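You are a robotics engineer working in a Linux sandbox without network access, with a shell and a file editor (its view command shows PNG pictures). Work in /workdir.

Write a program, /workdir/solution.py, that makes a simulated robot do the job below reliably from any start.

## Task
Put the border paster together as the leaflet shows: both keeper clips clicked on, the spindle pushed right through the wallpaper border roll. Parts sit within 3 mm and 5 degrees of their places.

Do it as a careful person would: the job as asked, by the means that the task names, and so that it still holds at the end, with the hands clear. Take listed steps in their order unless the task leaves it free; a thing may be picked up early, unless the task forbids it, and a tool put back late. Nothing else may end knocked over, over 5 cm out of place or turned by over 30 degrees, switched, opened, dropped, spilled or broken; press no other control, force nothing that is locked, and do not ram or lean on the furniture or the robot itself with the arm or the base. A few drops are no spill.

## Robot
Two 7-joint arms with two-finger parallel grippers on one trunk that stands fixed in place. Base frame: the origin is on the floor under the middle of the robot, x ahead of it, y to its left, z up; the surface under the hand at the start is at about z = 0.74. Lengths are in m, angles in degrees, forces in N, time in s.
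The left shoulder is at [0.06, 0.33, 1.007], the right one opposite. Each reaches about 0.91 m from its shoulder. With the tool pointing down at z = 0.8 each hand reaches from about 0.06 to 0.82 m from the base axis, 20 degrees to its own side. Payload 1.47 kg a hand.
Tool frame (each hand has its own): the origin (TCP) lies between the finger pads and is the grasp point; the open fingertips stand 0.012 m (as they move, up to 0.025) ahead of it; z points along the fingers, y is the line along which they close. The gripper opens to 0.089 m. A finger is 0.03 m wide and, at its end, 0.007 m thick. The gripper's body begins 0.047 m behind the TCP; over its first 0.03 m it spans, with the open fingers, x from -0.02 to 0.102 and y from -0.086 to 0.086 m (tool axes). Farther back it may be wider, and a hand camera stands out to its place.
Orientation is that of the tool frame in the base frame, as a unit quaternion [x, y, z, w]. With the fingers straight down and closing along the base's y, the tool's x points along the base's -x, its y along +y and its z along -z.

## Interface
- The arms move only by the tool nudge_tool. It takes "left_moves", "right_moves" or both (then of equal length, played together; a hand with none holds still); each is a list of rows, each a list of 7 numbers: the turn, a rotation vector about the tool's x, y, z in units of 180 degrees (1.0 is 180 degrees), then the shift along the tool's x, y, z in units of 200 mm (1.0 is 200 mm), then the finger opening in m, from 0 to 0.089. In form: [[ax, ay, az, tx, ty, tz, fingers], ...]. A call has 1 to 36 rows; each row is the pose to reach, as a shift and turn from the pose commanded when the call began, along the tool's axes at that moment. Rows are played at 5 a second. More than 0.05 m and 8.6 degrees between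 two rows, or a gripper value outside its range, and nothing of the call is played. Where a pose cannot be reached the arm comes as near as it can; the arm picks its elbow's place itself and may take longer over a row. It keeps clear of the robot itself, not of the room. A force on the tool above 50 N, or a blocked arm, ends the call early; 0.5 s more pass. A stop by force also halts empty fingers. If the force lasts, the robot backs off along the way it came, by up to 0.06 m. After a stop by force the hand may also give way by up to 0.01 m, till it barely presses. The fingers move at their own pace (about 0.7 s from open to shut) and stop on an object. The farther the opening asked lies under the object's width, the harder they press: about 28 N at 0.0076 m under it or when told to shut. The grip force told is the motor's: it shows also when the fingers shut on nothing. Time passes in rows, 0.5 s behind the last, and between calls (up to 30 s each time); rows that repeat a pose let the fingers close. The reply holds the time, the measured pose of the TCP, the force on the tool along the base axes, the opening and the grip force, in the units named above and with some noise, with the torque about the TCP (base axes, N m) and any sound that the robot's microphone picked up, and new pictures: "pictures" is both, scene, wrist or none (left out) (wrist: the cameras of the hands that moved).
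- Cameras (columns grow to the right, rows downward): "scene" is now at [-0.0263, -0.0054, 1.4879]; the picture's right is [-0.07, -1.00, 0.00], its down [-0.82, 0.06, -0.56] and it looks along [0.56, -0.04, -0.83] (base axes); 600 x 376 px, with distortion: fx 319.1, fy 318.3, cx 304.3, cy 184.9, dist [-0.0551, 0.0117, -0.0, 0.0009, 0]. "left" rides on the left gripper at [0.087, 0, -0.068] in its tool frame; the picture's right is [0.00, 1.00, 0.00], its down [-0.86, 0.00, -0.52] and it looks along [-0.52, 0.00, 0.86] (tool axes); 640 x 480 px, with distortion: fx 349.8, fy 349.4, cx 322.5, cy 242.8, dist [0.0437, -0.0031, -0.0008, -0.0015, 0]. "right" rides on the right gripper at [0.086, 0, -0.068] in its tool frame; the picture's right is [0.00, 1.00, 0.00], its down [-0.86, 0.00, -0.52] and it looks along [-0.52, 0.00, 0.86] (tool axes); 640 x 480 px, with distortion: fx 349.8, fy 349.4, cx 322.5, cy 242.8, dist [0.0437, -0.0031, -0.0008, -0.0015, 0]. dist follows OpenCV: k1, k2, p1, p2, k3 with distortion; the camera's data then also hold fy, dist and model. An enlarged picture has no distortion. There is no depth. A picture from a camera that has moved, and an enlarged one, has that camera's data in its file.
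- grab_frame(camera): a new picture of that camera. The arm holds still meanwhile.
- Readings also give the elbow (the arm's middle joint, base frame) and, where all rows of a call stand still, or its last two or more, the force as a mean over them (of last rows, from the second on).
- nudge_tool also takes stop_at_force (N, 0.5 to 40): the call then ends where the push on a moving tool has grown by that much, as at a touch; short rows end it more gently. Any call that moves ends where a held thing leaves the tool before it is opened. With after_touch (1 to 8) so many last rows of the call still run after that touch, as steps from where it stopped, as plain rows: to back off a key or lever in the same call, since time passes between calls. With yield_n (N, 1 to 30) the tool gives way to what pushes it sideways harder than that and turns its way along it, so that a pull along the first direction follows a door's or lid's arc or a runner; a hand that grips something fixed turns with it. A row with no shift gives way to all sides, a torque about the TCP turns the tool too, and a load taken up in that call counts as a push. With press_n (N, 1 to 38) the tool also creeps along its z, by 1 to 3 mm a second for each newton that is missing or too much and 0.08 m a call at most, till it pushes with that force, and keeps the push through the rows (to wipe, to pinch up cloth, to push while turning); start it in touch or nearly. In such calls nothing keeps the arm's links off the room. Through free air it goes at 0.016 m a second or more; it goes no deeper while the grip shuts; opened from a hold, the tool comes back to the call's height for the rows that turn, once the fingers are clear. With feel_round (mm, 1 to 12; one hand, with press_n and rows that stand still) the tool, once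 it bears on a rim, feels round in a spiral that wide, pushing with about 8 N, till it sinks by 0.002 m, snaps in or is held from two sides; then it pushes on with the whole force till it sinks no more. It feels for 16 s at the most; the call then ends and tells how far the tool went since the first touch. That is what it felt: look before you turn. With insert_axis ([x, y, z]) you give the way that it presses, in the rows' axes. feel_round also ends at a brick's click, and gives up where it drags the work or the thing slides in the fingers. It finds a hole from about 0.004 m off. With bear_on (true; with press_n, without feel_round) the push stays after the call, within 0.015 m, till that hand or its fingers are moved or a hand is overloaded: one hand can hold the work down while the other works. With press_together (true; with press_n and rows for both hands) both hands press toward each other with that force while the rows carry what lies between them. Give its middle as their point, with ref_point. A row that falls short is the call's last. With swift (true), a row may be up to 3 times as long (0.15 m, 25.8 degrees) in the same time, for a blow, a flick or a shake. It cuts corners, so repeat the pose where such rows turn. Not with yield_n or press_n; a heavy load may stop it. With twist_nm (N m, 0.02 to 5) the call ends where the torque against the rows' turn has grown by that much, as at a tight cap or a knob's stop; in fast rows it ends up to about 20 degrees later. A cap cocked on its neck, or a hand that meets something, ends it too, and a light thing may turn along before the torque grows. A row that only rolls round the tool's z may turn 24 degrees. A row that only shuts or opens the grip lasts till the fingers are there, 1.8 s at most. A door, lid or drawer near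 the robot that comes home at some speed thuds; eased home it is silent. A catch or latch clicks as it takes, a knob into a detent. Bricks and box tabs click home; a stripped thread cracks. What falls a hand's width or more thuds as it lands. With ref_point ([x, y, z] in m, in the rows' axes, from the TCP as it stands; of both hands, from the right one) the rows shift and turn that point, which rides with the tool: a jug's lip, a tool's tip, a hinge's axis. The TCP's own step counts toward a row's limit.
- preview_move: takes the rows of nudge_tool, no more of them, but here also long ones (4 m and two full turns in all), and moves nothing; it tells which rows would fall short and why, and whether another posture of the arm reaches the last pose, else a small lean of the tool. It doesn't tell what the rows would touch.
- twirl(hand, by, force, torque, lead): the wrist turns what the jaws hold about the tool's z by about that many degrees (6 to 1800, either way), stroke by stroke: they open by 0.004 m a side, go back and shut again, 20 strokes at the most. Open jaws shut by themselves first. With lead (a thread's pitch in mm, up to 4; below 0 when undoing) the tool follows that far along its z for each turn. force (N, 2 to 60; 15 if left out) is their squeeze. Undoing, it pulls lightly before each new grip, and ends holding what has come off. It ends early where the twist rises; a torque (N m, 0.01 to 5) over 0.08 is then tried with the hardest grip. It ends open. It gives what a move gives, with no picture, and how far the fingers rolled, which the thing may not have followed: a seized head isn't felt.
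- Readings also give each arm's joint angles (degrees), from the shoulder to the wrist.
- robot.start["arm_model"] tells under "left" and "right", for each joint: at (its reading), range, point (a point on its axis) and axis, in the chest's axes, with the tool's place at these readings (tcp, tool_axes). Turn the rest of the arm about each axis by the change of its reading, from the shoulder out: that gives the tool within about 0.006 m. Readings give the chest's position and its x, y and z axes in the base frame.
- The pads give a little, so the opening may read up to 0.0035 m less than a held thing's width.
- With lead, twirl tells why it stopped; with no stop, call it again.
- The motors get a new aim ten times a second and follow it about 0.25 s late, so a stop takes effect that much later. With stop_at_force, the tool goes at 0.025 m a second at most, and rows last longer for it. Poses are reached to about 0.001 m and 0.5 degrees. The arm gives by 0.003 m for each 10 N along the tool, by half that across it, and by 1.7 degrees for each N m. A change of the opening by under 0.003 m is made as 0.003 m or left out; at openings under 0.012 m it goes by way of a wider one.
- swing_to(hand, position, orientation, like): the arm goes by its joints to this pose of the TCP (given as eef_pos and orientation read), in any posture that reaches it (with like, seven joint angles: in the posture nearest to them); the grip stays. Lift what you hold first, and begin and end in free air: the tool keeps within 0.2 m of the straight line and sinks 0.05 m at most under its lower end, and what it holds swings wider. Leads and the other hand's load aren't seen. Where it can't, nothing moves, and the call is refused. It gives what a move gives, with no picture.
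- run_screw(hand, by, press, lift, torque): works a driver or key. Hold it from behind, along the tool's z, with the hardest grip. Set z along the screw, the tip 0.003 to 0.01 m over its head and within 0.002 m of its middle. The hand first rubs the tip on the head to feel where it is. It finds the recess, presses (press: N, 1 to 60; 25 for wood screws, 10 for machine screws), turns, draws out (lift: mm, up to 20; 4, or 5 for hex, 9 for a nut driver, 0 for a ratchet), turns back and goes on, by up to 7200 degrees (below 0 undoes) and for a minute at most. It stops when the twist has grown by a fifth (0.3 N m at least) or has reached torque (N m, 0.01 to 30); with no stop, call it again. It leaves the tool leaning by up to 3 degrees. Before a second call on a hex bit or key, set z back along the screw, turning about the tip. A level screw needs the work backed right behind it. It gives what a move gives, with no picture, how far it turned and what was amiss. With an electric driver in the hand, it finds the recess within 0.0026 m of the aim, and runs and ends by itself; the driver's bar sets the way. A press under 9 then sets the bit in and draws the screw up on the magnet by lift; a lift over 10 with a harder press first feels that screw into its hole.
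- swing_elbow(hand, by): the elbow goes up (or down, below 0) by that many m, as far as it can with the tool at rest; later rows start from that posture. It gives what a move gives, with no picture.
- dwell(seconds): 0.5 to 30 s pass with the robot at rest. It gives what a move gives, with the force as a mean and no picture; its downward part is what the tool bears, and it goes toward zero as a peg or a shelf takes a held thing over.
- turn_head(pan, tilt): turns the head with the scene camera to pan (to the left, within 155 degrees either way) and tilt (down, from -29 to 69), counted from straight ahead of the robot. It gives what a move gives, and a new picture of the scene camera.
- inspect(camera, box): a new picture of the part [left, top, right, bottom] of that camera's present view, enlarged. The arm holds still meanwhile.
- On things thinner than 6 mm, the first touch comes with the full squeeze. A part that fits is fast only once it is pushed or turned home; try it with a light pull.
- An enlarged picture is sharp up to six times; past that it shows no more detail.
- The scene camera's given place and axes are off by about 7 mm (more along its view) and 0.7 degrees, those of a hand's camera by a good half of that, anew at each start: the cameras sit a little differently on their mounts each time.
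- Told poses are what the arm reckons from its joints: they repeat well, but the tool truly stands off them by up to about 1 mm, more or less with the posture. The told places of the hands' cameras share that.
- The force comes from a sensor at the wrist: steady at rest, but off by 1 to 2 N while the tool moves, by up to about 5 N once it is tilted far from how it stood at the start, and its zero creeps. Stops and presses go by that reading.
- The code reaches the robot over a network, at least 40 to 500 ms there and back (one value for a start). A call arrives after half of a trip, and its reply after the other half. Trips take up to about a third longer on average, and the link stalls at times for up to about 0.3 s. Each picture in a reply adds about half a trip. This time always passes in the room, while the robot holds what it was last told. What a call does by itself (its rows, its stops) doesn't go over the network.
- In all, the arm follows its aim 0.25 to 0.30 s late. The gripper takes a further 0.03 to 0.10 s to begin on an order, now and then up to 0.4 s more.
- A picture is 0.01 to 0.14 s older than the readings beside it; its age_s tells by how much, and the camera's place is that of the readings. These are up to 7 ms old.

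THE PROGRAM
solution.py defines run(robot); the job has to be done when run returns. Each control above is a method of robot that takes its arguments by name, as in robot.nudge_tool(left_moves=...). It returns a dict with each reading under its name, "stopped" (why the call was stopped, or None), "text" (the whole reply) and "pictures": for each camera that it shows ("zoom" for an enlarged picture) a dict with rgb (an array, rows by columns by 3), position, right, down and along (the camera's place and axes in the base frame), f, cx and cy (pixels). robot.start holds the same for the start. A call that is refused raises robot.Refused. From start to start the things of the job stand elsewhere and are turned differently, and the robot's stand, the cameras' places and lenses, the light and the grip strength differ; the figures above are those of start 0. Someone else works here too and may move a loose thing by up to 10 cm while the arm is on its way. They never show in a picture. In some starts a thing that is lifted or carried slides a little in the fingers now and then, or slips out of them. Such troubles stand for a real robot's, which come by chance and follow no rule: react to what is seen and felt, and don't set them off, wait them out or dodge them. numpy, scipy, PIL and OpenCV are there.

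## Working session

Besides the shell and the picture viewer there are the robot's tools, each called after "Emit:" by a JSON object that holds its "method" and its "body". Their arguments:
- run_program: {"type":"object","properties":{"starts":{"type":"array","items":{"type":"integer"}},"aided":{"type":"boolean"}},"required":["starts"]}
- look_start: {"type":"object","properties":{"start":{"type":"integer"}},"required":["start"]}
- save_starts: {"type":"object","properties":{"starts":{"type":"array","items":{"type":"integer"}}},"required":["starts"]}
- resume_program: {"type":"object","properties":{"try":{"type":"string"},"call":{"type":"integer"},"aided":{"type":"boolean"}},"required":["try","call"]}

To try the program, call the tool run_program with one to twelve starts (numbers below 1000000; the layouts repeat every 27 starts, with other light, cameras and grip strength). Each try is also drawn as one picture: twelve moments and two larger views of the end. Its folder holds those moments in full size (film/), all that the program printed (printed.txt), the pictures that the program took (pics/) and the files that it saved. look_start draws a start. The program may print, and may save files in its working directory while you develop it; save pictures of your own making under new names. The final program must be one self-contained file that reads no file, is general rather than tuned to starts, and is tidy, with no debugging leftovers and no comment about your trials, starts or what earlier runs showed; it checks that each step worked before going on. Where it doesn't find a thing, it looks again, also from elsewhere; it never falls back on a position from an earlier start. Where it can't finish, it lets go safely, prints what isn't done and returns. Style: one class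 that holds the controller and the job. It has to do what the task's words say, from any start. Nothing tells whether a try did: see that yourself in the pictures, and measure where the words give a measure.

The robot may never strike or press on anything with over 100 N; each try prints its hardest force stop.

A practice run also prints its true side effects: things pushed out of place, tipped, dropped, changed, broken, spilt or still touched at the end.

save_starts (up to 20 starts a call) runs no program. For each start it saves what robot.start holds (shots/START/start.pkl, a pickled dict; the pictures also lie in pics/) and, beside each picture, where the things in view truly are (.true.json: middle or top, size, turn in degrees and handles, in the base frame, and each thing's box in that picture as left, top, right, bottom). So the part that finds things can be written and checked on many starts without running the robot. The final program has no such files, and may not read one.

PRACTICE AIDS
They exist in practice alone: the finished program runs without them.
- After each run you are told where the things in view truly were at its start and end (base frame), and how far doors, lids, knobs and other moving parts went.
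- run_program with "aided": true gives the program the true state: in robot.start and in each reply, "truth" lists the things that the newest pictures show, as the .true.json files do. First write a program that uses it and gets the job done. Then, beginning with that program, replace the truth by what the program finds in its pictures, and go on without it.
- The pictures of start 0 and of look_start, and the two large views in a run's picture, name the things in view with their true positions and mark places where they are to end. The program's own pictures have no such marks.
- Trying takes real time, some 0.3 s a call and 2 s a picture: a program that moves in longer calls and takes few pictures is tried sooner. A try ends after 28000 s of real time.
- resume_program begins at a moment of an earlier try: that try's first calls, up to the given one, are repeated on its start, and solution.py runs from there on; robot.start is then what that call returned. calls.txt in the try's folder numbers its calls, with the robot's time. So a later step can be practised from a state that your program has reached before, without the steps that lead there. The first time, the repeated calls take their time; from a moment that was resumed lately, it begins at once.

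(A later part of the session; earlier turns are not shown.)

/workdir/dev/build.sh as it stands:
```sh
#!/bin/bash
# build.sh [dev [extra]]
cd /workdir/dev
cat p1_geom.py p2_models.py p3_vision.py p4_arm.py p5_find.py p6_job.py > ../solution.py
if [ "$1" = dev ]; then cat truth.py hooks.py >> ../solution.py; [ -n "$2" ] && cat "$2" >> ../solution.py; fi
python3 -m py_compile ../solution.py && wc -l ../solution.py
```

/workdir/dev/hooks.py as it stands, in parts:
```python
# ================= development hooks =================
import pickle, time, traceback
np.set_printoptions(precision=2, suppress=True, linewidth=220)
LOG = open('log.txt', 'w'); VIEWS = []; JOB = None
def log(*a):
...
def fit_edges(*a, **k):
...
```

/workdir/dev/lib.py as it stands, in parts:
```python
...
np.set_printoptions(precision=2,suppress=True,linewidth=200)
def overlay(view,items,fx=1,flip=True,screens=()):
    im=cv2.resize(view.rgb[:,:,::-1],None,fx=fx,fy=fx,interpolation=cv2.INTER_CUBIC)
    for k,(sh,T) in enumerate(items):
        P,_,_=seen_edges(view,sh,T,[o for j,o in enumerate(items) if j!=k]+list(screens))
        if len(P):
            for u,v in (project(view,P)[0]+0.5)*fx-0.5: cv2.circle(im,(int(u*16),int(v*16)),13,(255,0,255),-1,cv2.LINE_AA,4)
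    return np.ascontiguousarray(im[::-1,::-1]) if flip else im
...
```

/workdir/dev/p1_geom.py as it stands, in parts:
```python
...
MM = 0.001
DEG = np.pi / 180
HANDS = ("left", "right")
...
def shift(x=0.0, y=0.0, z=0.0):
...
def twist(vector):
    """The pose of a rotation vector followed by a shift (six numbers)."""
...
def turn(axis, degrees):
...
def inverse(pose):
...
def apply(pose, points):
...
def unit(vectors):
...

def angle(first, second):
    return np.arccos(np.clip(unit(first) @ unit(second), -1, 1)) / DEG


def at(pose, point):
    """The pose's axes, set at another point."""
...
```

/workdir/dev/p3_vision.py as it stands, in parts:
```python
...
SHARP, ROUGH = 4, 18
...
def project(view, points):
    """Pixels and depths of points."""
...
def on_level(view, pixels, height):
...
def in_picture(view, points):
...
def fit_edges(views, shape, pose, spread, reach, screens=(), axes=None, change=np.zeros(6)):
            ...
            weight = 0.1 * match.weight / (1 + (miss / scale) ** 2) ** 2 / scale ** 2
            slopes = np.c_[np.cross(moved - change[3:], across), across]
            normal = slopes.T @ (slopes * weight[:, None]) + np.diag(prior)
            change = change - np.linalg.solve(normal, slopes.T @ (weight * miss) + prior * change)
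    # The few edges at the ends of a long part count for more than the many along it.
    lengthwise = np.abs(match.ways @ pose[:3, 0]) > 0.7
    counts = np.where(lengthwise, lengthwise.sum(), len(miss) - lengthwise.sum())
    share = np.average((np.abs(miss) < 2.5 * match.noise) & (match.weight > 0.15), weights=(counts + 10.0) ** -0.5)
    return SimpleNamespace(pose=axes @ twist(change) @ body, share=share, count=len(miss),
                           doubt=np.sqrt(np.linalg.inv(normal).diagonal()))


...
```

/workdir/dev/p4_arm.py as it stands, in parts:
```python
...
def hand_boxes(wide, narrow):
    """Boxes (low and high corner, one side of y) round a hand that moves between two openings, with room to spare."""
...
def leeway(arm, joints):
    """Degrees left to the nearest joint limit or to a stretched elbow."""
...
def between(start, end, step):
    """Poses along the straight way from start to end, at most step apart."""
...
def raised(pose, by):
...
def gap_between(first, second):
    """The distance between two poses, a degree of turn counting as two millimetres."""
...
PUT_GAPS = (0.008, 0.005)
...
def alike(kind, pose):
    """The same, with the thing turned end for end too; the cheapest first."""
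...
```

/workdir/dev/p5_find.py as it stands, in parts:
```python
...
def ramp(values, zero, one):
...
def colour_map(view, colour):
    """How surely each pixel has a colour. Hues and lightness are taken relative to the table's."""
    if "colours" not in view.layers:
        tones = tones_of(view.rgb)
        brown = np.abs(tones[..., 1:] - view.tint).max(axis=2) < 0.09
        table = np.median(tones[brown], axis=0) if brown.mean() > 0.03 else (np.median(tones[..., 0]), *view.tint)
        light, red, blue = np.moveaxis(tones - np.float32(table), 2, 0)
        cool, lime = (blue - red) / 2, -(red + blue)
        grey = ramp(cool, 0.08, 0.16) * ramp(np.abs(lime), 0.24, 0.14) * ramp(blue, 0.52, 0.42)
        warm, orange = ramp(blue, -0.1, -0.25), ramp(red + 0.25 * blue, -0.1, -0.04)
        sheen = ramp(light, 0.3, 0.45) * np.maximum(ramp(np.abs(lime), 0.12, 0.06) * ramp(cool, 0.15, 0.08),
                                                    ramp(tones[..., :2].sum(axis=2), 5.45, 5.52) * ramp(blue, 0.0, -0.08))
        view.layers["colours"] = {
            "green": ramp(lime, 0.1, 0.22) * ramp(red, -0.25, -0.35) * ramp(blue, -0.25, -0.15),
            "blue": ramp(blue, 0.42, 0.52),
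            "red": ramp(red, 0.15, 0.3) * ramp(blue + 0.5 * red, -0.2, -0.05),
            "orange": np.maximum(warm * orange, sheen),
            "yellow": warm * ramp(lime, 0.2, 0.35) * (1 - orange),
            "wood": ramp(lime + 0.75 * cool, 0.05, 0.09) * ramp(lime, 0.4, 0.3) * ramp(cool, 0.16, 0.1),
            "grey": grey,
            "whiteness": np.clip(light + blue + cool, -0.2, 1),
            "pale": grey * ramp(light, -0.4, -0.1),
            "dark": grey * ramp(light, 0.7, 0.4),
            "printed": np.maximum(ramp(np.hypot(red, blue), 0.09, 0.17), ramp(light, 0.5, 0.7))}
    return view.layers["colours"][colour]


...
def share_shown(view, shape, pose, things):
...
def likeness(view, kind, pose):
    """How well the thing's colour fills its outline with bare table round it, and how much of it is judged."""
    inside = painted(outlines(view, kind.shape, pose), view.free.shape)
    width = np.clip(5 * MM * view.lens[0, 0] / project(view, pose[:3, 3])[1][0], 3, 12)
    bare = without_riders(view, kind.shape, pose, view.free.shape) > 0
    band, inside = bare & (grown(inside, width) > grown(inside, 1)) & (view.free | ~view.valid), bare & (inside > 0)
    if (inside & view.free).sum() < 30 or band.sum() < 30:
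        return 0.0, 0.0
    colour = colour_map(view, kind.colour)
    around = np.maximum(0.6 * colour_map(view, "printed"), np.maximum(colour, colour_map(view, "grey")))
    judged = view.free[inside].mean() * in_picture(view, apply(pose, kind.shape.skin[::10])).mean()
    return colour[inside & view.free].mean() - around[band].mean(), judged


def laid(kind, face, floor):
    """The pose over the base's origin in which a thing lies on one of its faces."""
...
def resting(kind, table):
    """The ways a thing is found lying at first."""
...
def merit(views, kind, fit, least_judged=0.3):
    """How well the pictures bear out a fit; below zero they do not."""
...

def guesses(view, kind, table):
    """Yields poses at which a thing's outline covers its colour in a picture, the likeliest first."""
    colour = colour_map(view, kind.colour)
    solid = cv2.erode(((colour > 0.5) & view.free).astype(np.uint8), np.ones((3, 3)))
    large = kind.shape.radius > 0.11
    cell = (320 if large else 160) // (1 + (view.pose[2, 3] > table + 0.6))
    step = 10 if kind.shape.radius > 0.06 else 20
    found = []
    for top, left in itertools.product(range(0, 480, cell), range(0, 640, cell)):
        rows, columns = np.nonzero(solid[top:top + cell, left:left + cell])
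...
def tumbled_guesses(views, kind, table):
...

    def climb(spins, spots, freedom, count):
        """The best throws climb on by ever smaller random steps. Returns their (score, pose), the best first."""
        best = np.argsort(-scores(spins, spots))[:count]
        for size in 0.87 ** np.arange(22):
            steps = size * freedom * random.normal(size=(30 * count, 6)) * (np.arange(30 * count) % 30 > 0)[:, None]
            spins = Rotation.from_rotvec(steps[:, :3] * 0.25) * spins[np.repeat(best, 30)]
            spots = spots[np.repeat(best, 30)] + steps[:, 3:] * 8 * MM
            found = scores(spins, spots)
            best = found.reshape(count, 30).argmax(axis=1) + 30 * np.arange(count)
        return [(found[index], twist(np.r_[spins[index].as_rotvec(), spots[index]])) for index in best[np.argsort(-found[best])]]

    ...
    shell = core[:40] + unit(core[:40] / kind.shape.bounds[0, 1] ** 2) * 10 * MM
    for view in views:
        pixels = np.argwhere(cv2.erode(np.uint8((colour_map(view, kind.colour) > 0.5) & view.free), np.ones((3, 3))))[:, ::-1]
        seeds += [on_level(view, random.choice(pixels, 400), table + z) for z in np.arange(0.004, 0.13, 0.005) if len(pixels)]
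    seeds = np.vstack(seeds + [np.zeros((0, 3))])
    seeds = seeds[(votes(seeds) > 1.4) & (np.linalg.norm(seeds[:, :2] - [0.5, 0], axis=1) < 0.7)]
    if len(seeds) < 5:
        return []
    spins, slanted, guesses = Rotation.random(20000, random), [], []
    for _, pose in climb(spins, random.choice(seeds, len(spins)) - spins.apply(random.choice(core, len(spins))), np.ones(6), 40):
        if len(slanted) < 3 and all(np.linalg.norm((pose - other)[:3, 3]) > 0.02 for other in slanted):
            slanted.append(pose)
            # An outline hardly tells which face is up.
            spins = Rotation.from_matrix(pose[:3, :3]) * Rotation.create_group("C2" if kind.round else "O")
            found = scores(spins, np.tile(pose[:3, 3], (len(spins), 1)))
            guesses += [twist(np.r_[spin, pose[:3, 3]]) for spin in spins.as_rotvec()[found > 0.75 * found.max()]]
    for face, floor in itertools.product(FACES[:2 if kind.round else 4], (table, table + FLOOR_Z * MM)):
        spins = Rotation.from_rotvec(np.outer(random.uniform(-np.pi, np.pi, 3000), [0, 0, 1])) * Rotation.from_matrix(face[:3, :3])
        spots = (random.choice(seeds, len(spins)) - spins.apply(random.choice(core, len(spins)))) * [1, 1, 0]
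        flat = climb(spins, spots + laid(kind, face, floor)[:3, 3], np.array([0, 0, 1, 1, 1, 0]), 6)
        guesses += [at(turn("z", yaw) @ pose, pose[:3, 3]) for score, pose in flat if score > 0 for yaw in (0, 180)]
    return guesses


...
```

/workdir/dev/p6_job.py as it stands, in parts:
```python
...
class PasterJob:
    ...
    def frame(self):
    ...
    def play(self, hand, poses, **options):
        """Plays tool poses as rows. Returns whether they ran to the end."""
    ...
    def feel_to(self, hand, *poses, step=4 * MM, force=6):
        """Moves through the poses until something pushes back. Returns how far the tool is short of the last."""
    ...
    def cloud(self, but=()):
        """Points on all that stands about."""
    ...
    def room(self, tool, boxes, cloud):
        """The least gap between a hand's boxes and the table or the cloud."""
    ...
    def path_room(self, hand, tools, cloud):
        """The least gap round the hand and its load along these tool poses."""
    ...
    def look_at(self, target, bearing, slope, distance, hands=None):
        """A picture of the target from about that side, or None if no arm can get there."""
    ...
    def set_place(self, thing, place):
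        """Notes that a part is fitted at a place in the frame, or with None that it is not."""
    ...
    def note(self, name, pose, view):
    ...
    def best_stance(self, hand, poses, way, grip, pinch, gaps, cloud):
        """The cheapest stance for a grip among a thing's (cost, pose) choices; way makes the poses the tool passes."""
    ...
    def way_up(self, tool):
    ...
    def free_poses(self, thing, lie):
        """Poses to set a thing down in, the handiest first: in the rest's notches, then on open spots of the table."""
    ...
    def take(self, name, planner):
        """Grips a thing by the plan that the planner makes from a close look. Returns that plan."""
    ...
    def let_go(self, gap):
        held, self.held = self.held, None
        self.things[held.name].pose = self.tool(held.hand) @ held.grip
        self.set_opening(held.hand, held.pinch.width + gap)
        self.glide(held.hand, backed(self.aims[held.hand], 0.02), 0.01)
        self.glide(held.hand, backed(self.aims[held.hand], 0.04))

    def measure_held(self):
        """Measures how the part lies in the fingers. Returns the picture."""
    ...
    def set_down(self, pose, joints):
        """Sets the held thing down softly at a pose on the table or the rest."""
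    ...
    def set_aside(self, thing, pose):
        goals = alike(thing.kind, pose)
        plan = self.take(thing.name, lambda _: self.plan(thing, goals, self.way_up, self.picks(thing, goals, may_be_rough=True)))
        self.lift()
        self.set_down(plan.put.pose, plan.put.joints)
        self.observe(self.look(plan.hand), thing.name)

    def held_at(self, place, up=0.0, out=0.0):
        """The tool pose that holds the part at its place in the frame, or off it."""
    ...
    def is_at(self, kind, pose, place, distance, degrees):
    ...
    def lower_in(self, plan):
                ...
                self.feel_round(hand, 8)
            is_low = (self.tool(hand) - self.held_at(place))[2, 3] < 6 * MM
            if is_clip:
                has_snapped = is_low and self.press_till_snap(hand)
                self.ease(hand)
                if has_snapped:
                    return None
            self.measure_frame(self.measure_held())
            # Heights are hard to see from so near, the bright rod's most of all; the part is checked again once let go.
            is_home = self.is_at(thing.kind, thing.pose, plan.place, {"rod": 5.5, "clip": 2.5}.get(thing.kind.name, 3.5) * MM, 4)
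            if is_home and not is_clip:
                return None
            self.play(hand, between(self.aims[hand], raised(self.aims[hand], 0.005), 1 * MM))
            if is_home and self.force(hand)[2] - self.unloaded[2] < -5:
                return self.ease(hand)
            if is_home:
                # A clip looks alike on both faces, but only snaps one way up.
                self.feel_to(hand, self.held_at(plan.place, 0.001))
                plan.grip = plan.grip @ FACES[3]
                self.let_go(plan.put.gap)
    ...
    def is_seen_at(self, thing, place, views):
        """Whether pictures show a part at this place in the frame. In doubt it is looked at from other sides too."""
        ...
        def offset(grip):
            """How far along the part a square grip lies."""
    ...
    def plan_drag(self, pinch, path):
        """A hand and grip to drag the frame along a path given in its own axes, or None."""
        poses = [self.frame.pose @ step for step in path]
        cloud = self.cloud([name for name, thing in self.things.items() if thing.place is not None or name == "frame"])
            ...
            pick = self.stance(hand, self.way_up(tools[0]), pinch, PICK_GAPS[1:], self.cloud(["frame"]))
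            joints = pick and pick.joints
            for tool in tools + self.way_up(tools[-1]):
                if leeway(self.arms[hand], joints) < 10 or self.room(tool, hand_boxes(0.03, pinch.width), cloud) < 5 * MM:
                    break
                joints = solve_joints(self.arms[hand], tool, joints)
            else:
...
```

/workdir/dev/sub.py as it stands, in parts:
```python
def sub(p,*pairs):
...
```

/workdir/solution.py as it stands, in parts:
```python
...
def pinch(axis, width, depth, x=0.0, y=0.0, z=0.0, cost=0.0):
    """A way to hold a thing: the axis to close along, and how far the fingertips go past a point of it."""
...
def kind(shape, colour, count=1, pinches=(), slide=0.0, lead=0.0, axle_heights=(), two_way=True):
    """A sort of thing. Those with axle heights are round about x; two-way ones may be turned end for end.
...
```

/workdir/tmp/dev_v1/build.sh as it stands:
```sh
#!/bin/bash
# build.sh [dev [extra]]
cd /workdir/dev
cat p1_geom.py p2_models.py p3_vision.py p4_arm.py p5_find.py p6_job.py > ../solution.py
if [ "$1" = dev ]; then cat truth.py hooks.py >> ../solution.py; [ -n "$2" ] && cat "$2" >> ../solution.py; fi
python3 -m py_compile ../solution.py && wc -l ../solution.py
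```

```bash
cd /workdir; grep -n "doubt" dev/*.py | grep -v "view" | cut -c1-160; for f in dev/p?_*.py; do awk -v f=$f 'length>120 {print f":"FNR": "$0}' $f; done
```

```text
dev/ccheck.py:4:    V=list(load_run(d.split('/')[-1]).values()); V=[v for v in V if v['doubt']==SHARP]
dev/cstat.py:5:    V=list(load_run(d.split('/')[-1]).values()); V=[v for v in V if v['doubt']==SHARP]
dev/hooks.py:35:    VIEWS.append(dict(n=v.n, hand=hand, pose=v.pose, tool=v.tool, doubt=v.doubt, tint=v.tint, g=self.opening(hand), table=self.table, truth=self
dev/hooks.py:132:    if not tr or v.doubt != SHARP: return
dev/p3_vision.py:16:    return SimpleNamespace(rgb=rgb, valid=valid, lens=lens, pose=pose, screens=[], layers={}, doubt=doubt, tint=tint)
dev/p3_vision.py:157:            return SimpleNamespace(pose=pose, share=0.0, count=0, doubt=np.asarray(spread))
dev/p3_vision.py:174:                           doubt=np.sqrt(np.linalg.inv(normal).diagonal()))
dev/p5_find.py:192:        tilt, height = (0.05 * DEG * doubt, 0.25 * MM * doubt) if is_borne else (2.5 * DEG, 5 * MM)
dev/p6_job.py:219:        doubt = ROUGH if self.mounts[hand] is CAMERA_MOUNT else SHARP
dev/p6_job.py:308:                    doubts = sum(sort is kind and np.linalg.norm((pose - fit.pose)[:3, 3]) < 0.03 for sort, pose in self.refuted)
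dev/p6_job.py:309:                    finds.append((fit.merit - 0.15 * doubts, name, fit))
dev/p6_job.py:743:        """Whether pictures show a part at this place in the frame. In doubt it is looked at from other sides too."""
dev/rs.py:4:    V=load_run(run); n0=min(n for n,v in V.items() if len(v.get('after',{}))>3); vs=[v for n,v in V.items() if n<=n0 and v['doubt']==SHARP][-7:]
dev/t7.py:12:        if f.count>700 and f.share>0.55: obs.append((v,inverse(v['Tc'])@f.pose,f)); print(i,v['tag'],v['hand'],round(f.share,2),f.count,f.doubt/([D
dev/p3_vision.py:50:     near = middle @ middle - (sights @ middle) ** 2 / np.einsum("ij,ij->i", sights, sights) < (shape.radius + 5 * MM) ** 2
dev/p3_vision.py:80:                 ends = apply(piece.pose, np.outer([r0, r1], [0, np.cos(phase), np.sin(phase)]) * girth + [[x0, 0, 0], [x1, 0, 0]])
dev/p3_vision.py:119:     place = offsets[2:-2] + stride * np.clip(0.5 * (before - after) / np.minimum(before - 2 * middle + after, -1e-6), -1, 1)
dev/p3_vision.py:183:             fit = fit_edges(views, shape, pose, spread, reach, screens, axes, side * np.array(nudge) * ([DEG] * 3 + [MM] * 3))
dev/p4_arm.py:208:         for side, tilt, less, slide in itertools.product((1, -1), (0, 15, -15, 30, -30, 45, -45, 60), shallower, slides):
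dev/p5_find.py:41:                                                     ramp(tones[..., :2].sum(axis=2), 5.45, 5.52) * ramp(blue, 0.0, -0.08))
dev/p5_find.py:269:     crop = cv2.warpAffine(evidence, np.c_[np.eye(2), margin - corner], tuple(size + 2 * margin), flags=cv2.INTER_NEAREST)
dev/p5_find.py:313:     """Searches a picture for an upright thing, and checks each guess by all the pictures. Returns the best fit or None."""
dev/p5_find.py:317:         if merit([view], kind, fit, 0.45) < -0.1 or in_picture(view, apply(fit.pose, kind.shape.skin[::10])).mean() < 0.8:
dev/p5_find.py:319:         witnesses = [other for other in views if other is view or share_shown(other, kind.shape, fit.pose, things) > 0.4]
dev/p5_find.py:329:     maps = [cv2.GaussianBlur(np.float32(np.where(view.free, 1.4 * colour_map(view, kind.colour) - 0.4, -0.1 * view.valid)),
dev/p5_find.py:335:             columns, rows = np.clip(project(view, points.reshape(-1, 3))[0], 0, np.array(evidence.shape[::-1]) - 1).astype(int).T
dev/p5_find.py:358:         return [(found[index], twist(np.r_[spins[index].as_rotvec(), spots[index]])) for index in best[np.argsort(-found[best])]]
dev/p5_find.py:364:         pixels = np.argwhere(cv2.erode(np.uint8((colour_map(view, kind.colour) > 0.5) & view.free), np.ones((3, 3))))[:, ::-1]
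dev/p5_find.py:365:         seeds += [on_level(view, random.choice(pixels, 400), table + z) for z in np.arange(0.004, 0.13, 0.005) if len(pixels)]
dev/p5_find.py:371:     for _, pose in climb(spins, random.choice(seeds, len(spins)) - spins.apply(random.choice(core, len(spins))), np.ones(6), 40):
dev/p5_find.py:379:         spins = Rotation.from_rotvec(np.outer(random.uniform(-np.pi, np.pi, 3000), [0, 0, 1])) * Rotation.from_matrix(face[:3, :3])
dev/p5_find.py:389:         witnesses = sorted(views, key=lambda view: -share_shown(view, kind.shape, at(np.eye(4), pose[:3, 3]), things))[:4]
dev/p5_find.py:421:         _, score, _, spot = cv2.minMaxLoc(cv2.matchTemplate(plan[..., 0] / (plan[..., 1] + 0.01), template, cv2.TM_CCORR))
dev/p5_find.py:432:     nudges = [(0, swing, 0, x, 0, z) for swing, x, z in ((0, 4, 0), (0, 0, 4), (6, 0, 0), (0, 8, 0), (12, 0, 0), (0, 14, 0), (0, 20, 0))]
dev/p6_job.py:55:             rows = [[*(untwist(inverse(start) @ pose) / ([np.pi] * 3 + [0.2] * 3)), self.openings[hand]] for pose in batch]
dev/p6_job.py:89:         self.play(hand, [self.aims[hand]] * 12, press_n=force, feel_round=3, insert_axis=(-self.aims[hand][2, :3]).tolist())
dev/p6_job.py:190:         if gap_between(self.aims[hand], goal) < 0.04 and self.path_room(hand, between(self.aims[hand], goal, 0.01), cloud) > 0:
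dev/p6_job.py:230:             hands = sorted(HANDS, key=lambda hand: abs(self.arms[hand].points[0, 1] - target[1]) - 0.3 * (hand == self.active))
dev/p6_job.py:281:         is_flat = not thing.kind.round and abs(apply(fit.pose, thing.kind.shape.corners)[:, 2].min() - self.table) < 3 * MM
dev/p6_job.py:308:                     doubts = sum(sort is kind and np.linalg.norm((pose - fit.pose)[:3, 3]) < 0.03 for sort, pose in self.refuted)
dev/p6_job.py:312:                 if all(name != other and np.linalg.norm((fit.pose - pose)[:3, 3]) > max(radius, size) for other, pose, size in taken):
dev/p6_job.py:388:             view = self.look_at(self.frame.pose[:3, 3] + [0, 0, 0.04], bearing, slope, 0.27, [hand]) if len(sightings) < 4 else None
dev/p6_job.py:409:         corners = [apply(thing.pose, thing.kind.shape.corners)[:, :2] for thing in self.things.values() if thing.name != "pot"]
dev/p6_job.py:448:         return tools + [raised(tool, 0.03)] * bool(abs(tool[2, 1]) > 0.1) + [raised(tools[-1], max(0, self.table + 0.085 - tool[2, 3]))]
dev/p6_job.py:462:         """Yields the ways to pick a thing up, those with the plainest grips first. They keep off the table at a goal."""
dev/p6_job.py:517:         return bool(np.all(np.abs(apply(inverse(self.frame.pose), thing.pose[:3, 3])[:2]) < self.frame.kind.shape.bounds[0, 1, :2]))
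dev/p6_job.py:533:         for x, y, yaw in itertools.product(np.arange(-0.24, 0.2, 0.03), np.arange(-0.48, 0.49, 0.03), range(0, 360, 90)):
dev/p6_job.py:539:                     spots.append((max(0, 0.085 - room) * 5 + reach + np.linalg.norm((pose - thing.pose)[:2, 3]) / 2, pose))
dev/p6_job.py:548:         picks = list(itertools.islice(self.picks(thing, alike(thing.kind, poses[0]), may_be_rough=True), 400)) if poses else []
dev/p6_job.py:644:         plan = self.take(thing.name, lambda _: self.plan(thing, goals, self.way_up, self.picks(thing, goals, may_be_rough=True)))
dev/p6_job.py:664:         room = self.room(self.held_at(plan.place), hand_boxes(plan.pinch.width + plan.put.gap, plan.pinch.width), self.cloud())
dev/p6_job.py:678:             self.feel_to(hand, self.held_at(plan.place, high - 0.01), self.held_at(plan.place, lead + 0.012), step=5 * MM)
dev/p6_job.py:680:         for attempt, (x, y) in enumerate(((0, 0), (0, 0), (0.7, 0), (-0.7, 0), (0, 1.2), (0, -1.2), (1.4, 0), (-1.4, 0))):
dev/p6_job.py:682:             if self.feel_to(hand, self.held_at(place, lead + 0.008), self.held_at(place, lead + 0.003), step=3 * MM) > 8 * MM:
dev/p6_job.py:696:             is_home = self.is_at(thing.kind, thing.pose, plan.place, {"rod": 5.5, "clip": 2.5}.get(thing.kind.name, 3.5) * MM, 4)
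dev/p6_job.py:721:         for aside in ((0, 0), (0, 0), (1.3, 0), (-1.3, 0), (2.6, 0), (-2.6, 0), (0, 1), (0, -1), (0, 0), (0.7, 0), (-0.7, 0)):
dev/p6_job.py:723:             place = shift(*plan.place[:3, 3]) @ knob @ turn("y", pitch) @ turn("z", yaw) @ inverse(knob) @ at(plan.place, 0)
dev/p6_job.py:798:         """A plan for one hand to hold a part up by an end, with the grip of the other hand on its other end; or None."""
dev/p6_job.py:808:                 if pinch.axis == 1 and offset(grip) * offset(plan.grip) < 0 and abs(offset(grip) - offset(plan.grip)) > 0.07:
dev/p6_job.py:821:         stances = (self.best_stance(second.hand, alike(thing.kind, pose), self.way_up, second.grip, second.pinch, PUT_GAPS, cloud)
dev/p6_job.py:851:                 if leeway(self.arms[hand], joints) < 10 or self.room(tool, hand_boxes(0.03, pinch.width), cloud) < 5 * MM:
dev/p6_job.py:898:             if thing.kind is kind and thing.lost and np.linalg.norm((thing.pose - self.frame.pose @ place)[:2, 3]) < 0.02:
dev/p6_job.py:927:         if held and held.name != "frame" and self.feel_to(held.hand, raised(self.aims[held.hand], 0.03), force=8) < 5 * MM:
```

```bash
cd /workdir; cp -r dev tmp/dev_before_wrap; cat > tmp/e.py <<'EOF'
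exec(open('/workdir/dev/sub.py').read())
sub('p1_geom.py', '''def angle(first, second):
    return np.arccos(np.clip(unit(first) @ unit(second), -1, 1)) / DEG


''', '')
sub('hooks.py', "import pickle, time, traceback\n", "import pickle, time, traceback\ndef angle(first, second): return np.arccos(np.clip(unit(first) @ unit(second), -1, 1)) / DEG\n")
sub('lib.py', "def overlay(", "def angle(first, second): return np.arccos(np.clip(unit(first) @ unit(second), -1, 1)) / DEG\ndef overlay(")
sub('p3_vision.py',
'share=0.0, count=0, doubt=np.asarray(spread))', 'share=0.0, count=0)',
'''share=share, count=len(miss),
                           doubt=np.sqrt(np.linalg.inv(normal).diagonal()))''', 'share=share, count=len(miss))',
'''    near = middle @ middle - (sights @ middle) ** 2 / np.einsum("ij,ij->i", sights, sights) < (shape.radius + 5 * MM) ** 2
''', '''    passing = middle @ middle - (sights @ middle) ** 2 / np.einsum("ij,ij->i", sights, sights)
    near = passing < (shape.radius + 5 * MM) ** 2
''',
'''                ends = apply(piece.pose, np.outer([r0, r1], [0, np.cos(phase), np.sin(phase)]) * girth + [[x0, 0, 0], [x1, 0, 0]])
''', '''                flank = np.outer([r0, r1], [0, np.cos(phase), np.sin(phase)]) * girth
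                ends = apply(piece.pose, flank + [[x0, 0, 0], [x1, 0, 0]])
''',
'''    place = offsets[2:-2] + stride * np.clip(0.5 * (before - after) / np.minimum(before - 2 * middle + after, -1e-6), -1, 1)
''', '''    peak = 0.5 * (before - after) / np.minimum(before - 2 * middle + after, -1e-6)
    place = offsets[2:-2] + stride * np.clip(peak, -1, 1)
''',
'''            fit = fit_edges(views, shape, pose, spread, reach, screens, axes, side * np.array(nudge) * ([DEG] * 3 + [MM] * 3))
''', '''            change = side * np.array(nudge) * ([DEG] * 3 + [MM] * 3)
            fit = fit_edges(views, shape, pose, spread, reach, screens, axes, change)
''')
sub('p4_arm.py',
'''        for side, tilt, less, slide in itertools.product((1, -1), (0, 15, -15, 30, -30, 45, -45, 60), shallower, slides):
''', '''        tilts = (0, 15, -15, 30, -30, 45, -45, 60)
        for side, tilt, less, slide in itertools.product((1, -1), tilts, shallower, slides):
''')
sub('p5_find.py',
'''        sheen = ramp(light, 0.3, 0.45) * np.maximum(ramp(np.abs(lime), 0.12, 0.06) * ramp(cool, 0.15, 0.08),
                                                    ramp(tones[..., :2].sum(axis=2), 5.45, 5.52) * ramp(blue, 0.0, -0.08))
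''', '''        glare = ramp(tones[..., :2].sum(axis=2), 5.45, 5.52) * ramp(blue, 0.0, -0.08)
        sheen = ramp(light, 0.3, 0.45) * np.maximum(ramp(np.abs(lime), 0.12, 0.06) * ramp(cool, 0.15, 0.08), glare)
''',
'''tuple(size + 2 * margin), flags=cv2.INTER_NEAREST)''', '''tuple(size + 2 * margin),
                          flags=cv2.INTER_NEAREST)''',
'''Searches a picture for an upright thing, and checks each guess by all the pictures. Returns the best fit or None.''',
'''Searches a picture for an upright thing, checking each guess by all pictures. Returns the best fit or None.''',
'''        if merit([view], kind, fit, 0.45) < -0.1 or in_picture(view, apply(fit.pose, kind.shape.skin[::10])).mean() < 0.8:
''', '''        is_cut_off = in_picture(view, apply(fit.pose, kind.shape.skin[::10])).mean() < 0.8
        if is_cut_off or merit([view], kind, fit, 0.45) < -0.1:
''',
'''        witnesses = [other for other in views if other is view or share_shown''', '''        witnesses = [other for other in views
                     if other is view or share_shown''',
'''    maps = [cv2.GaussianBlur(np.float32(np.where(view.free, 1.4 * colour_map(view, kind.colour) - 0.4, -0.1 * view.valid)),
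                             (0, 0), 1.5) for view in views]
''', '''    maps = [np.where(view.free, 1.4 * colour_map(view, kind.colour) - 0.4, -0.1 * view.valid) for view in views]
    maps = [cv2.GaussianBlur(np.float32(evidence), (0, 0), 1.5) for evidence in maps]
''',
'''            columns, rows = np.clip(project(view, points.reshape(-1, 3))[0], 0, np.array(evidence.shape[::-1]) - 1).astype(int).T
''', '''            pixels = project(view, points.reshape(-1, 3))[0]
            columns, rows = np.clip(pixels, 0, np.array(evidence.shape[::-1]) - 1).astype(int).T
''',
'''spots[index]])) for index in best[np.argsort(-found[best])]]''', '''spots[index]]))
                for index in best[np.argsort(-found[best])]]''',
'''        pixels = np.argwhere(cv2.erode(np.uint8((colour_map(view, kind.colour) > 0.5) & view.free), np.ones((3, 3))))[:, ::-1]
        seeds += [on_level(view, random.choice(pixels, 400), table + z) for z in np.arange(0.004, 0.13, 0.005) if len(pixels)]
''', '''        pixels = np.argwhere(solid_colour(view, kind.colour))[:, ::-1]
        if len(pixels):
            seeds += [on_level(view, random.choice(pixels, 400), table + z) for z in np.arange(0.004, 0.13, 0.005)]
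''',
'''    colour = colour_map(view, kind.colour)
    solid = cv2.erode(((colour > 0.5) & view.free).astype(np.uint8), np.ones((3, 3)))
''', '''    colour, solid = colour_map(view, kind.colour), solid_colour(view, kind.colour)
''',
'''def guesses(view, kind, table):
''', '''def solid_colour(view, colour):
    """A mask of the unexplained patches of a colour."""
    return cv2.erode(np.uint8((colour_map(view, colour) > 0.5) & view.free), np.ones((3, 3)))


def guesses(view, kind, table):
''',
'''    spins, slanted, guesses = Rotation.random(20000, random), [], []
    for _, pose in climb(spins, random.choice(seeds, len(spins)) - spins.apply(random.choice(core, len(spins))), np.ones(6), 40):
''', '''    spins, slanted, poses = Rotation.random(20000, random), [], []
    for _, pose in climb(spins, throws(spins), np.ones(6), 40):
''',
'''            guesses += [twist(''', '''            poses += [twist(''',
'''        spins = Rotation.from_rotvec(np.outer(random.uniform(-np.pi, np.pi, 3000), [0, 0, 1])) * Rotation.from_matrix(face[:3, :3])
        spots = (random.choice(seeds, len(spins)) - spins.apply(random.choice(core, len(spins)))) * [1, 1, 0]
        flat = climb(spins, spots + laid(kind, face, floor)[:3, 3], np.array([0, 0, 1, 1, 1, 0]), 6)
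        guesses += [at(turn("z", yaw) @ pose, pose[:3, 3]) for score, pose in flat if score > 0 for yaw in (0, 180)]
    return guesses
''', '''        yaws = Rotation.from_rotvec(np.outer(random.uniform(-np.pi, np.pi, 3000), [0, 0, 1]))
        spins = yaws * Rotation.from_matrix(face[:3, :3])
        flat = climb(spins, throws(spins) * [1, 1, 0] + laid(kind, face, floor)[:3, 3], np.array([0, 0, 1, 1, 1, 0]), 6)
        poses += [at(turn("z", yaw) @ pose, pose[:3, 3]) for score, pose in flat if score > 0 for yaw in (0, 180)]
    return poses
''',
'''    def climb(spins, spots, freedom, count):
''', '''    def throws(spins):
        return random.choice(seeds, len(spins)) - spins.apply(random.choice(core, len(spins)))

    def climb(spins, spots, freedom, count):
''',
'''        witnesses = sorted(views, key=lambda view: -share_shown(view, kind.shape, at(np.eye(4), pose[:3, 3]), things))[:4]
''', '''        witnesses = sorted(views, key=lambda view: -share_shown(view, kind.shape, shift(*pose[:3, 3]), things))[:4]
''',
'''        _, score, _, spot = cv2.minMaxLoc(cv2.matchTemplate(plan[..., 0] / (plan[..., 1] + 0.01), template, cv2.TM_CCORR))
''', '''        whiteness = plan[..., 0] / (plan[..., 1] + 0.01)
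        _, score, _, spot = cv2.minMaxLoc(cv2.matchTemplate(whiteness, template, cv2.TM_CCORR))
''',
'''    nudges = [(0, swing, 0, x, 0, z) for swing, x, z in ((0, 4, 0), (0, 0, 4), (6, 0, 0), (0, 8, 0), (12, 0, 0), (0, 14, 0), (0, 20, 0))]
''', '''    nudges = [(0, swing, 0, x, 0, z) for swing, x, z in
              ((0, 4, 0), (0, 0, 4), (6, 0, 0), (0, 8, 0), (12, 0, 0), (0, 14, 0), (0, 20, 0))]
''')
sub('p6_job.py',
'''self.openings[hand]] for pose in batch]''', '''self.openings[hand]]
                    for pose in batch]''',
'''        self.play(hand, [self.aims[hand]] * 12, press_n=force, feel_round=3, insert_axis=(-self.aims[hand][2, :3]).tolist())
''', '''        downward = (-self.aims[hand][2, :3]).tolist()
        self.play(hand, [self.aims[hand]] * 12, press_n=force, feel_round=3, insert_axis=downward)
''',
'''        if gap_between(self.aims[hand], goal) < 0.04 and self.path_room(hand, between(self.aims[hand], goal, 0.01), cloud) > 0:
''', '''        is_near = gap_between(self.aims[hand], goal) < 0.04
        if is_near and self.path_room(hand, between(self.aims[hand], goal, 0.01), cloud) > 0:
''',
'''            hands = sorted(HANDS, key=lambda hand: abs(self.arms[hand].points[0, 1] - target[1]) - 0.3 * (hand == self.active))
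''', '''            hands = sorted(HANDS, key=lambda hand: abs(self.arms[hand].points[0, 1] - target[1])
                           - 0.3 * (hand == self.active))
''',
'''        is_flat = not thing.kind.round and abs(apply(fit.pose, thing.kind.shape.corners)[:, 2].min() - self.table) < 3 * MM
        if view.doubt == thing.view.doubt == SHARP and not (is_flat and np.abs(fit.pose[2, :3]).max() > 0.998):
''', '''        foot = apply(fit.pose, thing.kind.shape.corners)[:, 2].min() - self.table
        is_flat = not thing.kind.round and abs(foot) < 3 * MM and np.abs(fit.pose[2, :3]).max() > 0.998
        if view.doubt == thing.view.doubt == SHARP and not is_flat:
''',
'''< 0.03 for sort, pose in self.refuted)''', '''< 0.03
                                 for sort, pose in self.refuted)''',
'''> max(radius, size) for other, pose, size in taken):''', '''> max(radius, size)
                       for other, pose, size in taken):''',
'''            view = self.look_at(self.frame.pose[:3, 3] + [0, 0, 0.04], bearing, slope, 0.27, [hand]) if len(sightings) < 4 else None
            if view is not None:
''', '''            view = len(sightings) < 4 and self.look_at(self.frame.pose[:3, 3] + [0, 0, 0.04], bearing, slope, 0.27, [hand])
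            if view:
'''.replace('view = len(sightings) < 4 and self.look_at(self.frame.pose[:3, 3] + [0, 0, 0.04], bearing', 'middle = self.frame.pose[:3, 3] + [0, 0, 0.04]\n            view = len(sightings) < 4 and self.look_at(middle, bearing'),
'''[:, :2] for thing in self.things.values() if thing.name != "pot"]''', '''[:, :2]
                   for thing in self.things.values() if thing.name != "pot"]''',
'''        return tools + [raised(tool, 0.03)] * bool(abs(tool[2, 1]) > 0.1) + [raised(tools[-1], max(0, self.table + 0.085 - tool[2, 3]))]
''', '''        top = raised(tools[-1], max(0, self.table + 0.085 - tool[2, 3]))
        return tools + [raised(tool, 0.03)] * bool(abs(tool[2, 1]) > 0.1) + [top]
''',
'''Yields the ways to pick a thing up, those with the plainest grips first. They keep off the table at a goal.''',
'''Yields the ways to pick a thing up, the plainest grips first. They keep off the table at a goal.''',
'''        return bool(np.all(np.abs(apply(inverse(self.frame.pose), thing.pose[:3, 3])[:2]) < self.frame.kind.shape.bounds[0, 1, :2]))
''', '''        spot = apply(inverse(self.frame.pose), thing.pose[:3, 3])[:2]
        return bool(np.all(np.abs(spot) < self.frame.kind.shape.bounds[0, 1, :2]))
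''',
'''        for x, y, yaw in itertools.product(np.arange(-0.24, 0.2, 0.03), np.arange(-0.48, 0.49, 0.03), range(0, 360, 90)):
''', '''        xs, ys = np.arange(-0.24, 0.2, 0.03), np.arange(-0.48, 0.49, 0.03)
        for x, y, yaw in itertools.product(xs, ys, range(0, 360, 90)):
''',
'''                    spots.append((max(0, 0.085 - room) * 5 + reach + np.linalg.norm((pose - thing.pose)[:2, 3]) / 2, pose))
''', '''                    distance = np.linalg.norm((pose - thing.pose)[:2, 3])
                    spots.append((max(0, 0.085 - room) * 5 + reach + distance / 2, pose))
''',
'''        picks = list(itertools.islice(self.picks(thing, alike(thing.kind, poses[0]), may_be_rough=True), 400)) if poses else []
''', '''        if not poses:
            return None
        picks = list(itertools.islice(self.picks(thing, alike(thing.kind, poses[0]), may_be_rough=True), 400))
''',
'''        goals = alike(thing.kind, pose)
        plan = self.take(thing.name, lambda _: self.plan(thing, goals, self.way_up, self.picks(thing, goals, may_be_rough=True)))
''', '''        def planner(part):
            goals = alike(part.kind, pose)
            return self.plan(part, goals, self.way_up, self.picks(part, goals, may_be_rough=True))

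        plan = self.take(thing.name, planner)
''',
'''        room = self.room(self.held_at(plan.place), hand_boxes(plan.pinch.width + plan.put.gap, plan.pinch.width), self.cloud())
        if room < -2 * MM or''', '''        boxes = hand_boxes(plan.pinch.width + plan.put.gap, plan.pinch.width)
        if self.room(self.held_at(plan.place), boxes, self.cloud()) < -2 * MM or''',
'''            self.feel_to(hand, self.held_at(plan.place, high - 0.01), self.held_at(plan.place, lead + 0.012), step=5 * MM)
''', '''            self.feel_to(hand, *(self.held_at(plan.place, up) for up in (high - 0.01, lead + 0.012)), step=5 * MM)
''',
'''        for attempt, (x, y) in enumerate(((0, 0), (0, 0), (0.7, 0), (-0.7, 0), (0, 1.2), (0, -1.2), (1.4, 0), (-1.4, 0))):
''', '''        offsets = ((0, 0), (0, 0), (0.7, 0), (-0.7, 0), (0, 1.2), (0, -1.2), (1.4, 0), (-1.4, 0))
        for attempt, (x, y) in enumerate(offsets):
''',
'''            if self.feel_to(hand, self.held_at(place, lead + 0.008), self.held_at(place, lead + 0.003), step=3 * MM) > 8 * MM:
''', '''            if self.feel_to(hand, *(self.held_at(place, lead + up) for up in (0.008, 0.003)), step=3 * MM) > 8 * MM:
''',
'''            # Heights are hard to see from so near, the bright rod's most of all; the part is checked again once let go.
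            is_home = self.is_at(thing.kind, thing.pose, plan.place, {"rod": 5.5, "clip": 2.5}.get(thing.kind.name, 3.5) * MM, 4)
''', '''            # Heights are hard to see from so near, the bright rod's most of all; the part is checked again once let go.
            slack = {"rod": 5.5, "clip": 2.5}.get(thing.kind.name, 3.5) * MM
            is_home = self.is_at(thing.kind, thing.pose, plan.place, slack, 4)
''',
'''        for aside in ((0, 0), (0, 0), (1.3, 0), (-1.3, 0), (2.6, 0), (-2.6, 0), (0, 1), (0, -1), (0, 0), (0.7, 0), (-0.7, 0)):
''', '''        for aside in ((0, 0), (0, 0), (1.3, 0), (-1.3, 0), (2.6, 0), (-2.6, 0), (0, 1), (0, -1),
                      (0, 0), (0.7, 0), (-0.7, 0)):
''',
'''            place = shift(*plan.place[:3, 3]) @ knob @ turn("y", pitch) @ turn("z", yaw) @ inverse(knob) @ at(plan.place, 0)
''', '''            swivel = knob @ turn("y", pitch) @ turn("z", yaw) @ inverse(knob)
            place = shift(*plan.place[:3, 3]) @ swivel @ at(plan.place, 0)
''',
'''A plan for one hand to hold a part up by an end, with the grip of the other hand on its other end; or None.''',
'''A plan for one hand to hold a part up by an end, with the other hand's grip on its other end; or None.''',
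'''                if pinch.axis == 1 and offset(grip) * offset(plan.grip) < 0 and abs(offset(grip) - offset(plan.grip)) > 0.07:
''', '''                is_other_end = offset(grip) * offset(plan.grip) < 0 and abs(offset(grip) - offset(plan.grip)) > 0.07
                if pinch.axis == 1 and is_other_end:
''',
'''        stances = (self.best_stance(second.hand, alike(thing.kind, pose), self.way_up, second.grip, second.pinch, PUT_GAPS, cloud)
                   for pose in self.free_poses(thing, resting(thing.kind, self.table)[0]))
''', '''        spots = self.free_poses(thing, resting(thing.kind, self.table)[0])
        stances = (self.best_stance(second.hand, alike(thing.kind, pose), self.way_up, second.grip, second.pinch,
                                    PUT_GAPS, cloud) for pose in spots)
''',
'''            joints = pick and pick.joints
            for tool in tools + self.way_up(tools[-1]):
                if leeway(self.arms[hand], joints) < 10 or self.room(tool, hand_boxes(0.03, pinch.width), cloud) < 5 * MM:
''', '''            joints, boxes = pick and pick.joints, hand_boxes(0.03, pinch.width)
            for tool in tools + self.way_up(tools[-1]):
                if leeway(self.arms[hand], joints) < 10 or self.room(tool, boxes, cloud) < 5 * MM:
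''',
'''            if thing.kind is kind and thing.lost and np.linalg.norm((thing.pose - self.frame.pose @ place)[:2, 3]) < 0.02:
                if self.is_seen_at(thing, place, []):
                    self.note(thing.name, self.frame.pose @ place, thing.view)
                    if kind.name != "clip" or thing.was_fitted:
                        self.set_place(thing, place)
                        return True
''', '''            is_over_place = np.linalg.norm((thing.pose - self.frame.pose @ place)[:2, 3]) < 0.02
            if thing.kind is kind and thing.lost and is_over_place and self.is_seen_at(thing, place, []):
                self.note(thing.name, self.frame.pose @ place, thing.view)
                if kind.name != "clip" or thing.was_fitted:
                    self.set_place(thing, place)
                    return True
''',
'''        held = self.held
        if held and held.name != "frame" and self.feel_to(held.hand, raised(self.aims[held.hand], 0.03), force=8) < 5 * MM:
            self.set_down(held.pick.pose, held.pick.joints)
        elif held:
''', '''        held = self.held
        if held is None:
            return
        if held.name != "frame" and self.feel_to(held.hand, raised(self.aims[held.hand], 0.03), force=8) < 5 * MM:
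            self.set_down(held.pick.pose, held.pick.joints)
        else:
''')
EOF
python3 tmp/e.py; dev/build.sh; awk 'length>120 {print FNR": "$0}' solution.py; cat dev/dry.py; cat dev/tb.py | head -30; cat dev/rs.py
```

```text
2209 ../solution.py
exec(open('/workdir/dev/off.py').read())
class Dry(PasterJob):
    def search(s,name):
        if name in s.things: s.things[name].lost=False
        return name in s.things
    def _x(s,name):
        if name in s.things: s.things[name].lost=False
    def fit_part(s,t,place):
        p=s.plan_fitting(t,place); s.set_place(t,p.place); s.active=p.hand
        if p.cost>3.5 or t.name in ("spindle","trough"): s.out.append(f"{t.name}:{p.hand[0]}{p.cost:.1f}/{angle(p.pick.tool[:3,2],np.array([0,0,-1.])):.0f}")
    def check_fitted(s,t): pass
    def set_aside(s,t,pose): s.out.append(f"ASIDE({t.name} {((pose-t.pose)[:3,3]*1000).round().astype(int).tolist()})"); t.pose=pose
    def drag_frame(s,steps):
        pinch,path=s.choose_drag(steps); new=s.frame.pose@path[-1]
        s.out.append(f"DRAG({steps[0][0].name} {((new-s.frame.pose)[:2,3]*1000).round().astype(int).tolist()} {heading(path[-1][:,0]):.0f})"); s.move_frame_to(new)
def dry(n):
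    job=offline(n); job.__class__=Dry; job.out=[]; t0=time.time()
    if 'leaflet' not in job.things:
        job.out.append('noleaflet')
    job.worktop=ConvexHull(np.vstack([apply(t.pose,t.kind.shape.corners)[:,:2] for t in job.things.values()])).equations
    miss=[k for k in job.unfound() if k not in('pot','leaflet')]
    steps=[(job.kinds[k],p) for k,p in make_steps()]; tries=0; yaw=heading(job.frame.pose[:,0])
    while steps:
        try:
            tries+=1
            if tries>6: raise RuntimeError('loops')
            if job.advance(steps): steps,tries=steps[1:],0
        except RuntimeError as e:
            job.out.append(f'FAIL[{e}]'); k,p=steps[0]; steps,tries=steps[1:],0
            for t in job.loose():
                if t.kind is k: job.set_place(t,p); break
    print(n,f'yaw{yaw:.0f}',miss or '',*job.out,f'{time.time()-t0:.0f}s',flush=True)
for a in sys.argv[1:]: dry(int(a))
# benchmark of find_tumbled
exec(open('/workdir/dev/rv.py').read().split("if __name__")[0])
CASES=[('020_start94','white block 2',76,81),('020_start96','white block 1',75,80),('020_start96','white block 1',80,88),('020_start97','white block 1',96,101),('020_start100','trough',55,60),('020_start100','trough',57,66),('020_start89','clip 2',220,225)]
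exec(open('/workdir/dev/tb_cases.py').read())
sel=sys.argv[1:]
_bf=best_fit
for i,(run,name,a,b) in enumerate(CASES):
    if sel and str(i) not in sel: continue
    V=load_run(run); ns=[n for n in V if a<=n<=b]; views=[view_of(V[n]) for n in ns]; v=V[ns[-1]]; th=things_of(v,'before'); kind=th[name].kind
    oth=[x for k,x in th.items() if k!=name and not x.lost]; K['frame'].shape.riders=[]
    mark_unexplained(views,oth); t0=time.time(); N=[0]
    def best_fit(*a,**k): N[0]+=1; return _bf(*a,**k)
    f=find_tumbled(views,kind,v['table'],oth)
    tr=min([t for k,T,t in true_poses(v['truth']) if k==kind.name],key=lambda t:np.linalg.norm(np.array(t['centre'])-(f.pose if f else th[name].pose)[:3,3]))
    print(i,run,name,len(ns),f'{time.time()-t0:.0f}s',N,f and f"err {((f.pose[:3,3]-tr['centre'])*1000).round()} tilt {angle(f.pose[:3,2],np.array([0,0,1.])):.0f}/{tr.get('tilt')} yaw {heading(f.pose[:,0]):.0f}/{tr['yaw']} share {f.share:.2f}/{f.count} col {f.colour:.2f}",flush=True)
    if not sel:
        out=[]
        if f: oth=oth+[SimpleNamespace(name=name,kind=kind,pose=f.pose)]
        mark_unexplained(views,oth)
        for k in ('white block','press roller','clip','rod'):
            g=find_tumbled(views,K[k],v['table'],oth)
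            if g: out.append(f"{k} {g.pose[:3,3]} {g.share:.2f}/{g.count} col {g.colour:.2f}")
        if out: print('    FALSE',out)
# re-run the survey of a run offline: rs.py RUN...
exec(open('/workdir/dev/rv.py').read().split("if __name__")[0]); exec(open('/workdir/dev/p6_job.py').read())
for run in sys.argv[1:]:
    V=load_run(run); n0=min(n for n,v in V.items() if len(v.get('after',{}))>3); vs=[v for n,v in V.items() if n<=n0 and v['doubt']==SHARP][-7:]
    job=PasterJob.__new__(PasterJob); job.kinds=K
    job.roster={kind.name + suffix: kind for kind in K.values() for suffix in ([""] if kind.count == 1 else [" 1", " 2"])}
    job.table=vs[-1]['table']; job.things=things_of(vs[-1],'before'); job.refuted=[]; job.held=None
    for t in job.things.values(): t.has_fallen=False
    t0=time.process_time(); job.take_stock([view_of(v) for v in vs]); old=vs[-1]['after']
    print(run,f'{time.process_time()-t0:.0f}s','unfound',job.unfound(),'spindle','spindle' in job.things and fmt(job.things['spindle'].pose),'was','spindle' in old and fmt(old['spindle'][1]),flush=True)
```

```bash
cd /workdir; sed -i 's/t.has_fallen=False/t.mishaps=0/' dev/rs.py; (timeout 500 python3 dev/dry.py 0 6 9 12 2>&1 | cut -c1-220) & (timeout 500 python3 dev/tb.py 0 4 6 2>&1 | cut -c1-200; timeout 200 python3 dev/rs.py 026_start192 2>&1 | cut -c1-220); wait
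```

```text
Traceback (most recent call last):
  File "/workdir/dev/dry.py", line 33, in <module>
    for a in sys.argv[1:]: dry(int(a))
                           ~~~^^^^^^^^
  File "/workdir/dev/dry.py", line 27, in dry
    if job.advance(steps): steps,tries=steps[1:],0
       ~~~~~~~~~~~^^^^^^^
  File "<string>", line 2144, in advance
  File "/workdir/dev/dry.py", line 10, in fit_part
    if p.cost>3.5 or t.name in ("spindle","trough"): s.out.append(f"{t.name}:{p.hand[0]}{p.cost:.1f}/{angle(p.pick.tool[:3,2],np.array([0,0,-1.])):.0f}")
                                                                                                      ^^^^^
NameError: name 'angle' is not defined. Did you mean: 'range'?
0 020_start94 white block 2 3 7s [20] err [ 0.  0. -0.] tilt 1/0 yaw 143/-37.0 share 0.80/984 col 0.99
4 020_start100 trough 3 8s [26] err [0. 0. 0.] tilt 18/19 yaw -48/132.0 share 0.64/1432 col 0.96
6 020_start89 clip 2 3 7s [18] err [ 0. -0. -0.] tilt 15/164 yaw -75/-75.0 share 0.89/796 col 0.92
```

```bash
cd /workdir; sed -i '1a def angle(first, second): return np.arccos(np.clip(unit(first) @ unit(second), -1, 1)) / DEG' dev/dry.py; grep -n "has_fallen\|mishaps" dev/off.py; (timeout 500 python3 dev/dry.py 0 6 9 12 2>&1 | cut -c1-220) & (time timeout 500 python3 dev/rs.py 026_start192 2>&1 | cut -c1-220); wait
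```

```text
15:        job.things[name]=SimpleNamespace(name=name,kind=job.kinds[n],pose=T,lost=False,mishaps=0,was_fitted=False,place=None,merit=1,view=None)
0 yaw-90  trough:r0.4/0 ASIDE(spindle [-185, -40, 0]) spindle:r2.5/0 32s
6 yaw-95 ['rest'] noleaflet trough:r1.6/15 wiper:r4.5/0 ASIDE(spindle [-193, -137, -25]) ASIDE(rod [-74, -45, -3]) rod:r4.5/15 DRAG(roll [-28, -9] -30) spindle:r3.2/0 63s
9 yaw89  noleaflet trough:l0.4/0 DRAG(roll [-18, -23] 30) spindle:r2.5/0 17s
12 yaw78  trough:l0.4/0 DRAG(roll [-29, -32] 45) spindle:r3.7/12 20s
026_start192 318s unfound [] spindle p [474.83 247.18 771.41] ypr [-99.96   0.02  -0.  ] was p [474.83 247.18 771.41] ypr [-99.96   0.02  -0.  ]
real	5m26.628s
user	5m19.436s
sys	0m0.286s
```

```bash
cd /workdir; dev/build.sh; cp solution.py tmp/final_v1.py; grep -c "log(" solution.py; grep END runs/026*/log.txt | cut -c1-90
```

```text
2209 ../solution.py
1
runs/026_start169/log.txt:[671] END cpu 335 MB 276
runs/026_start171/log.txt:[816] END cpu 378 MB 442
runs/026_start180/log.txt:[685] END cpu 377 MB 276
runs/026_start181/log.txt:[787] END cpu 341 MB 276
runs/026_start192/log.txt:[902] END cpu 436 MB 447
runs/026_start197/log.txt:[739] END cpu 302 MB 276
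```

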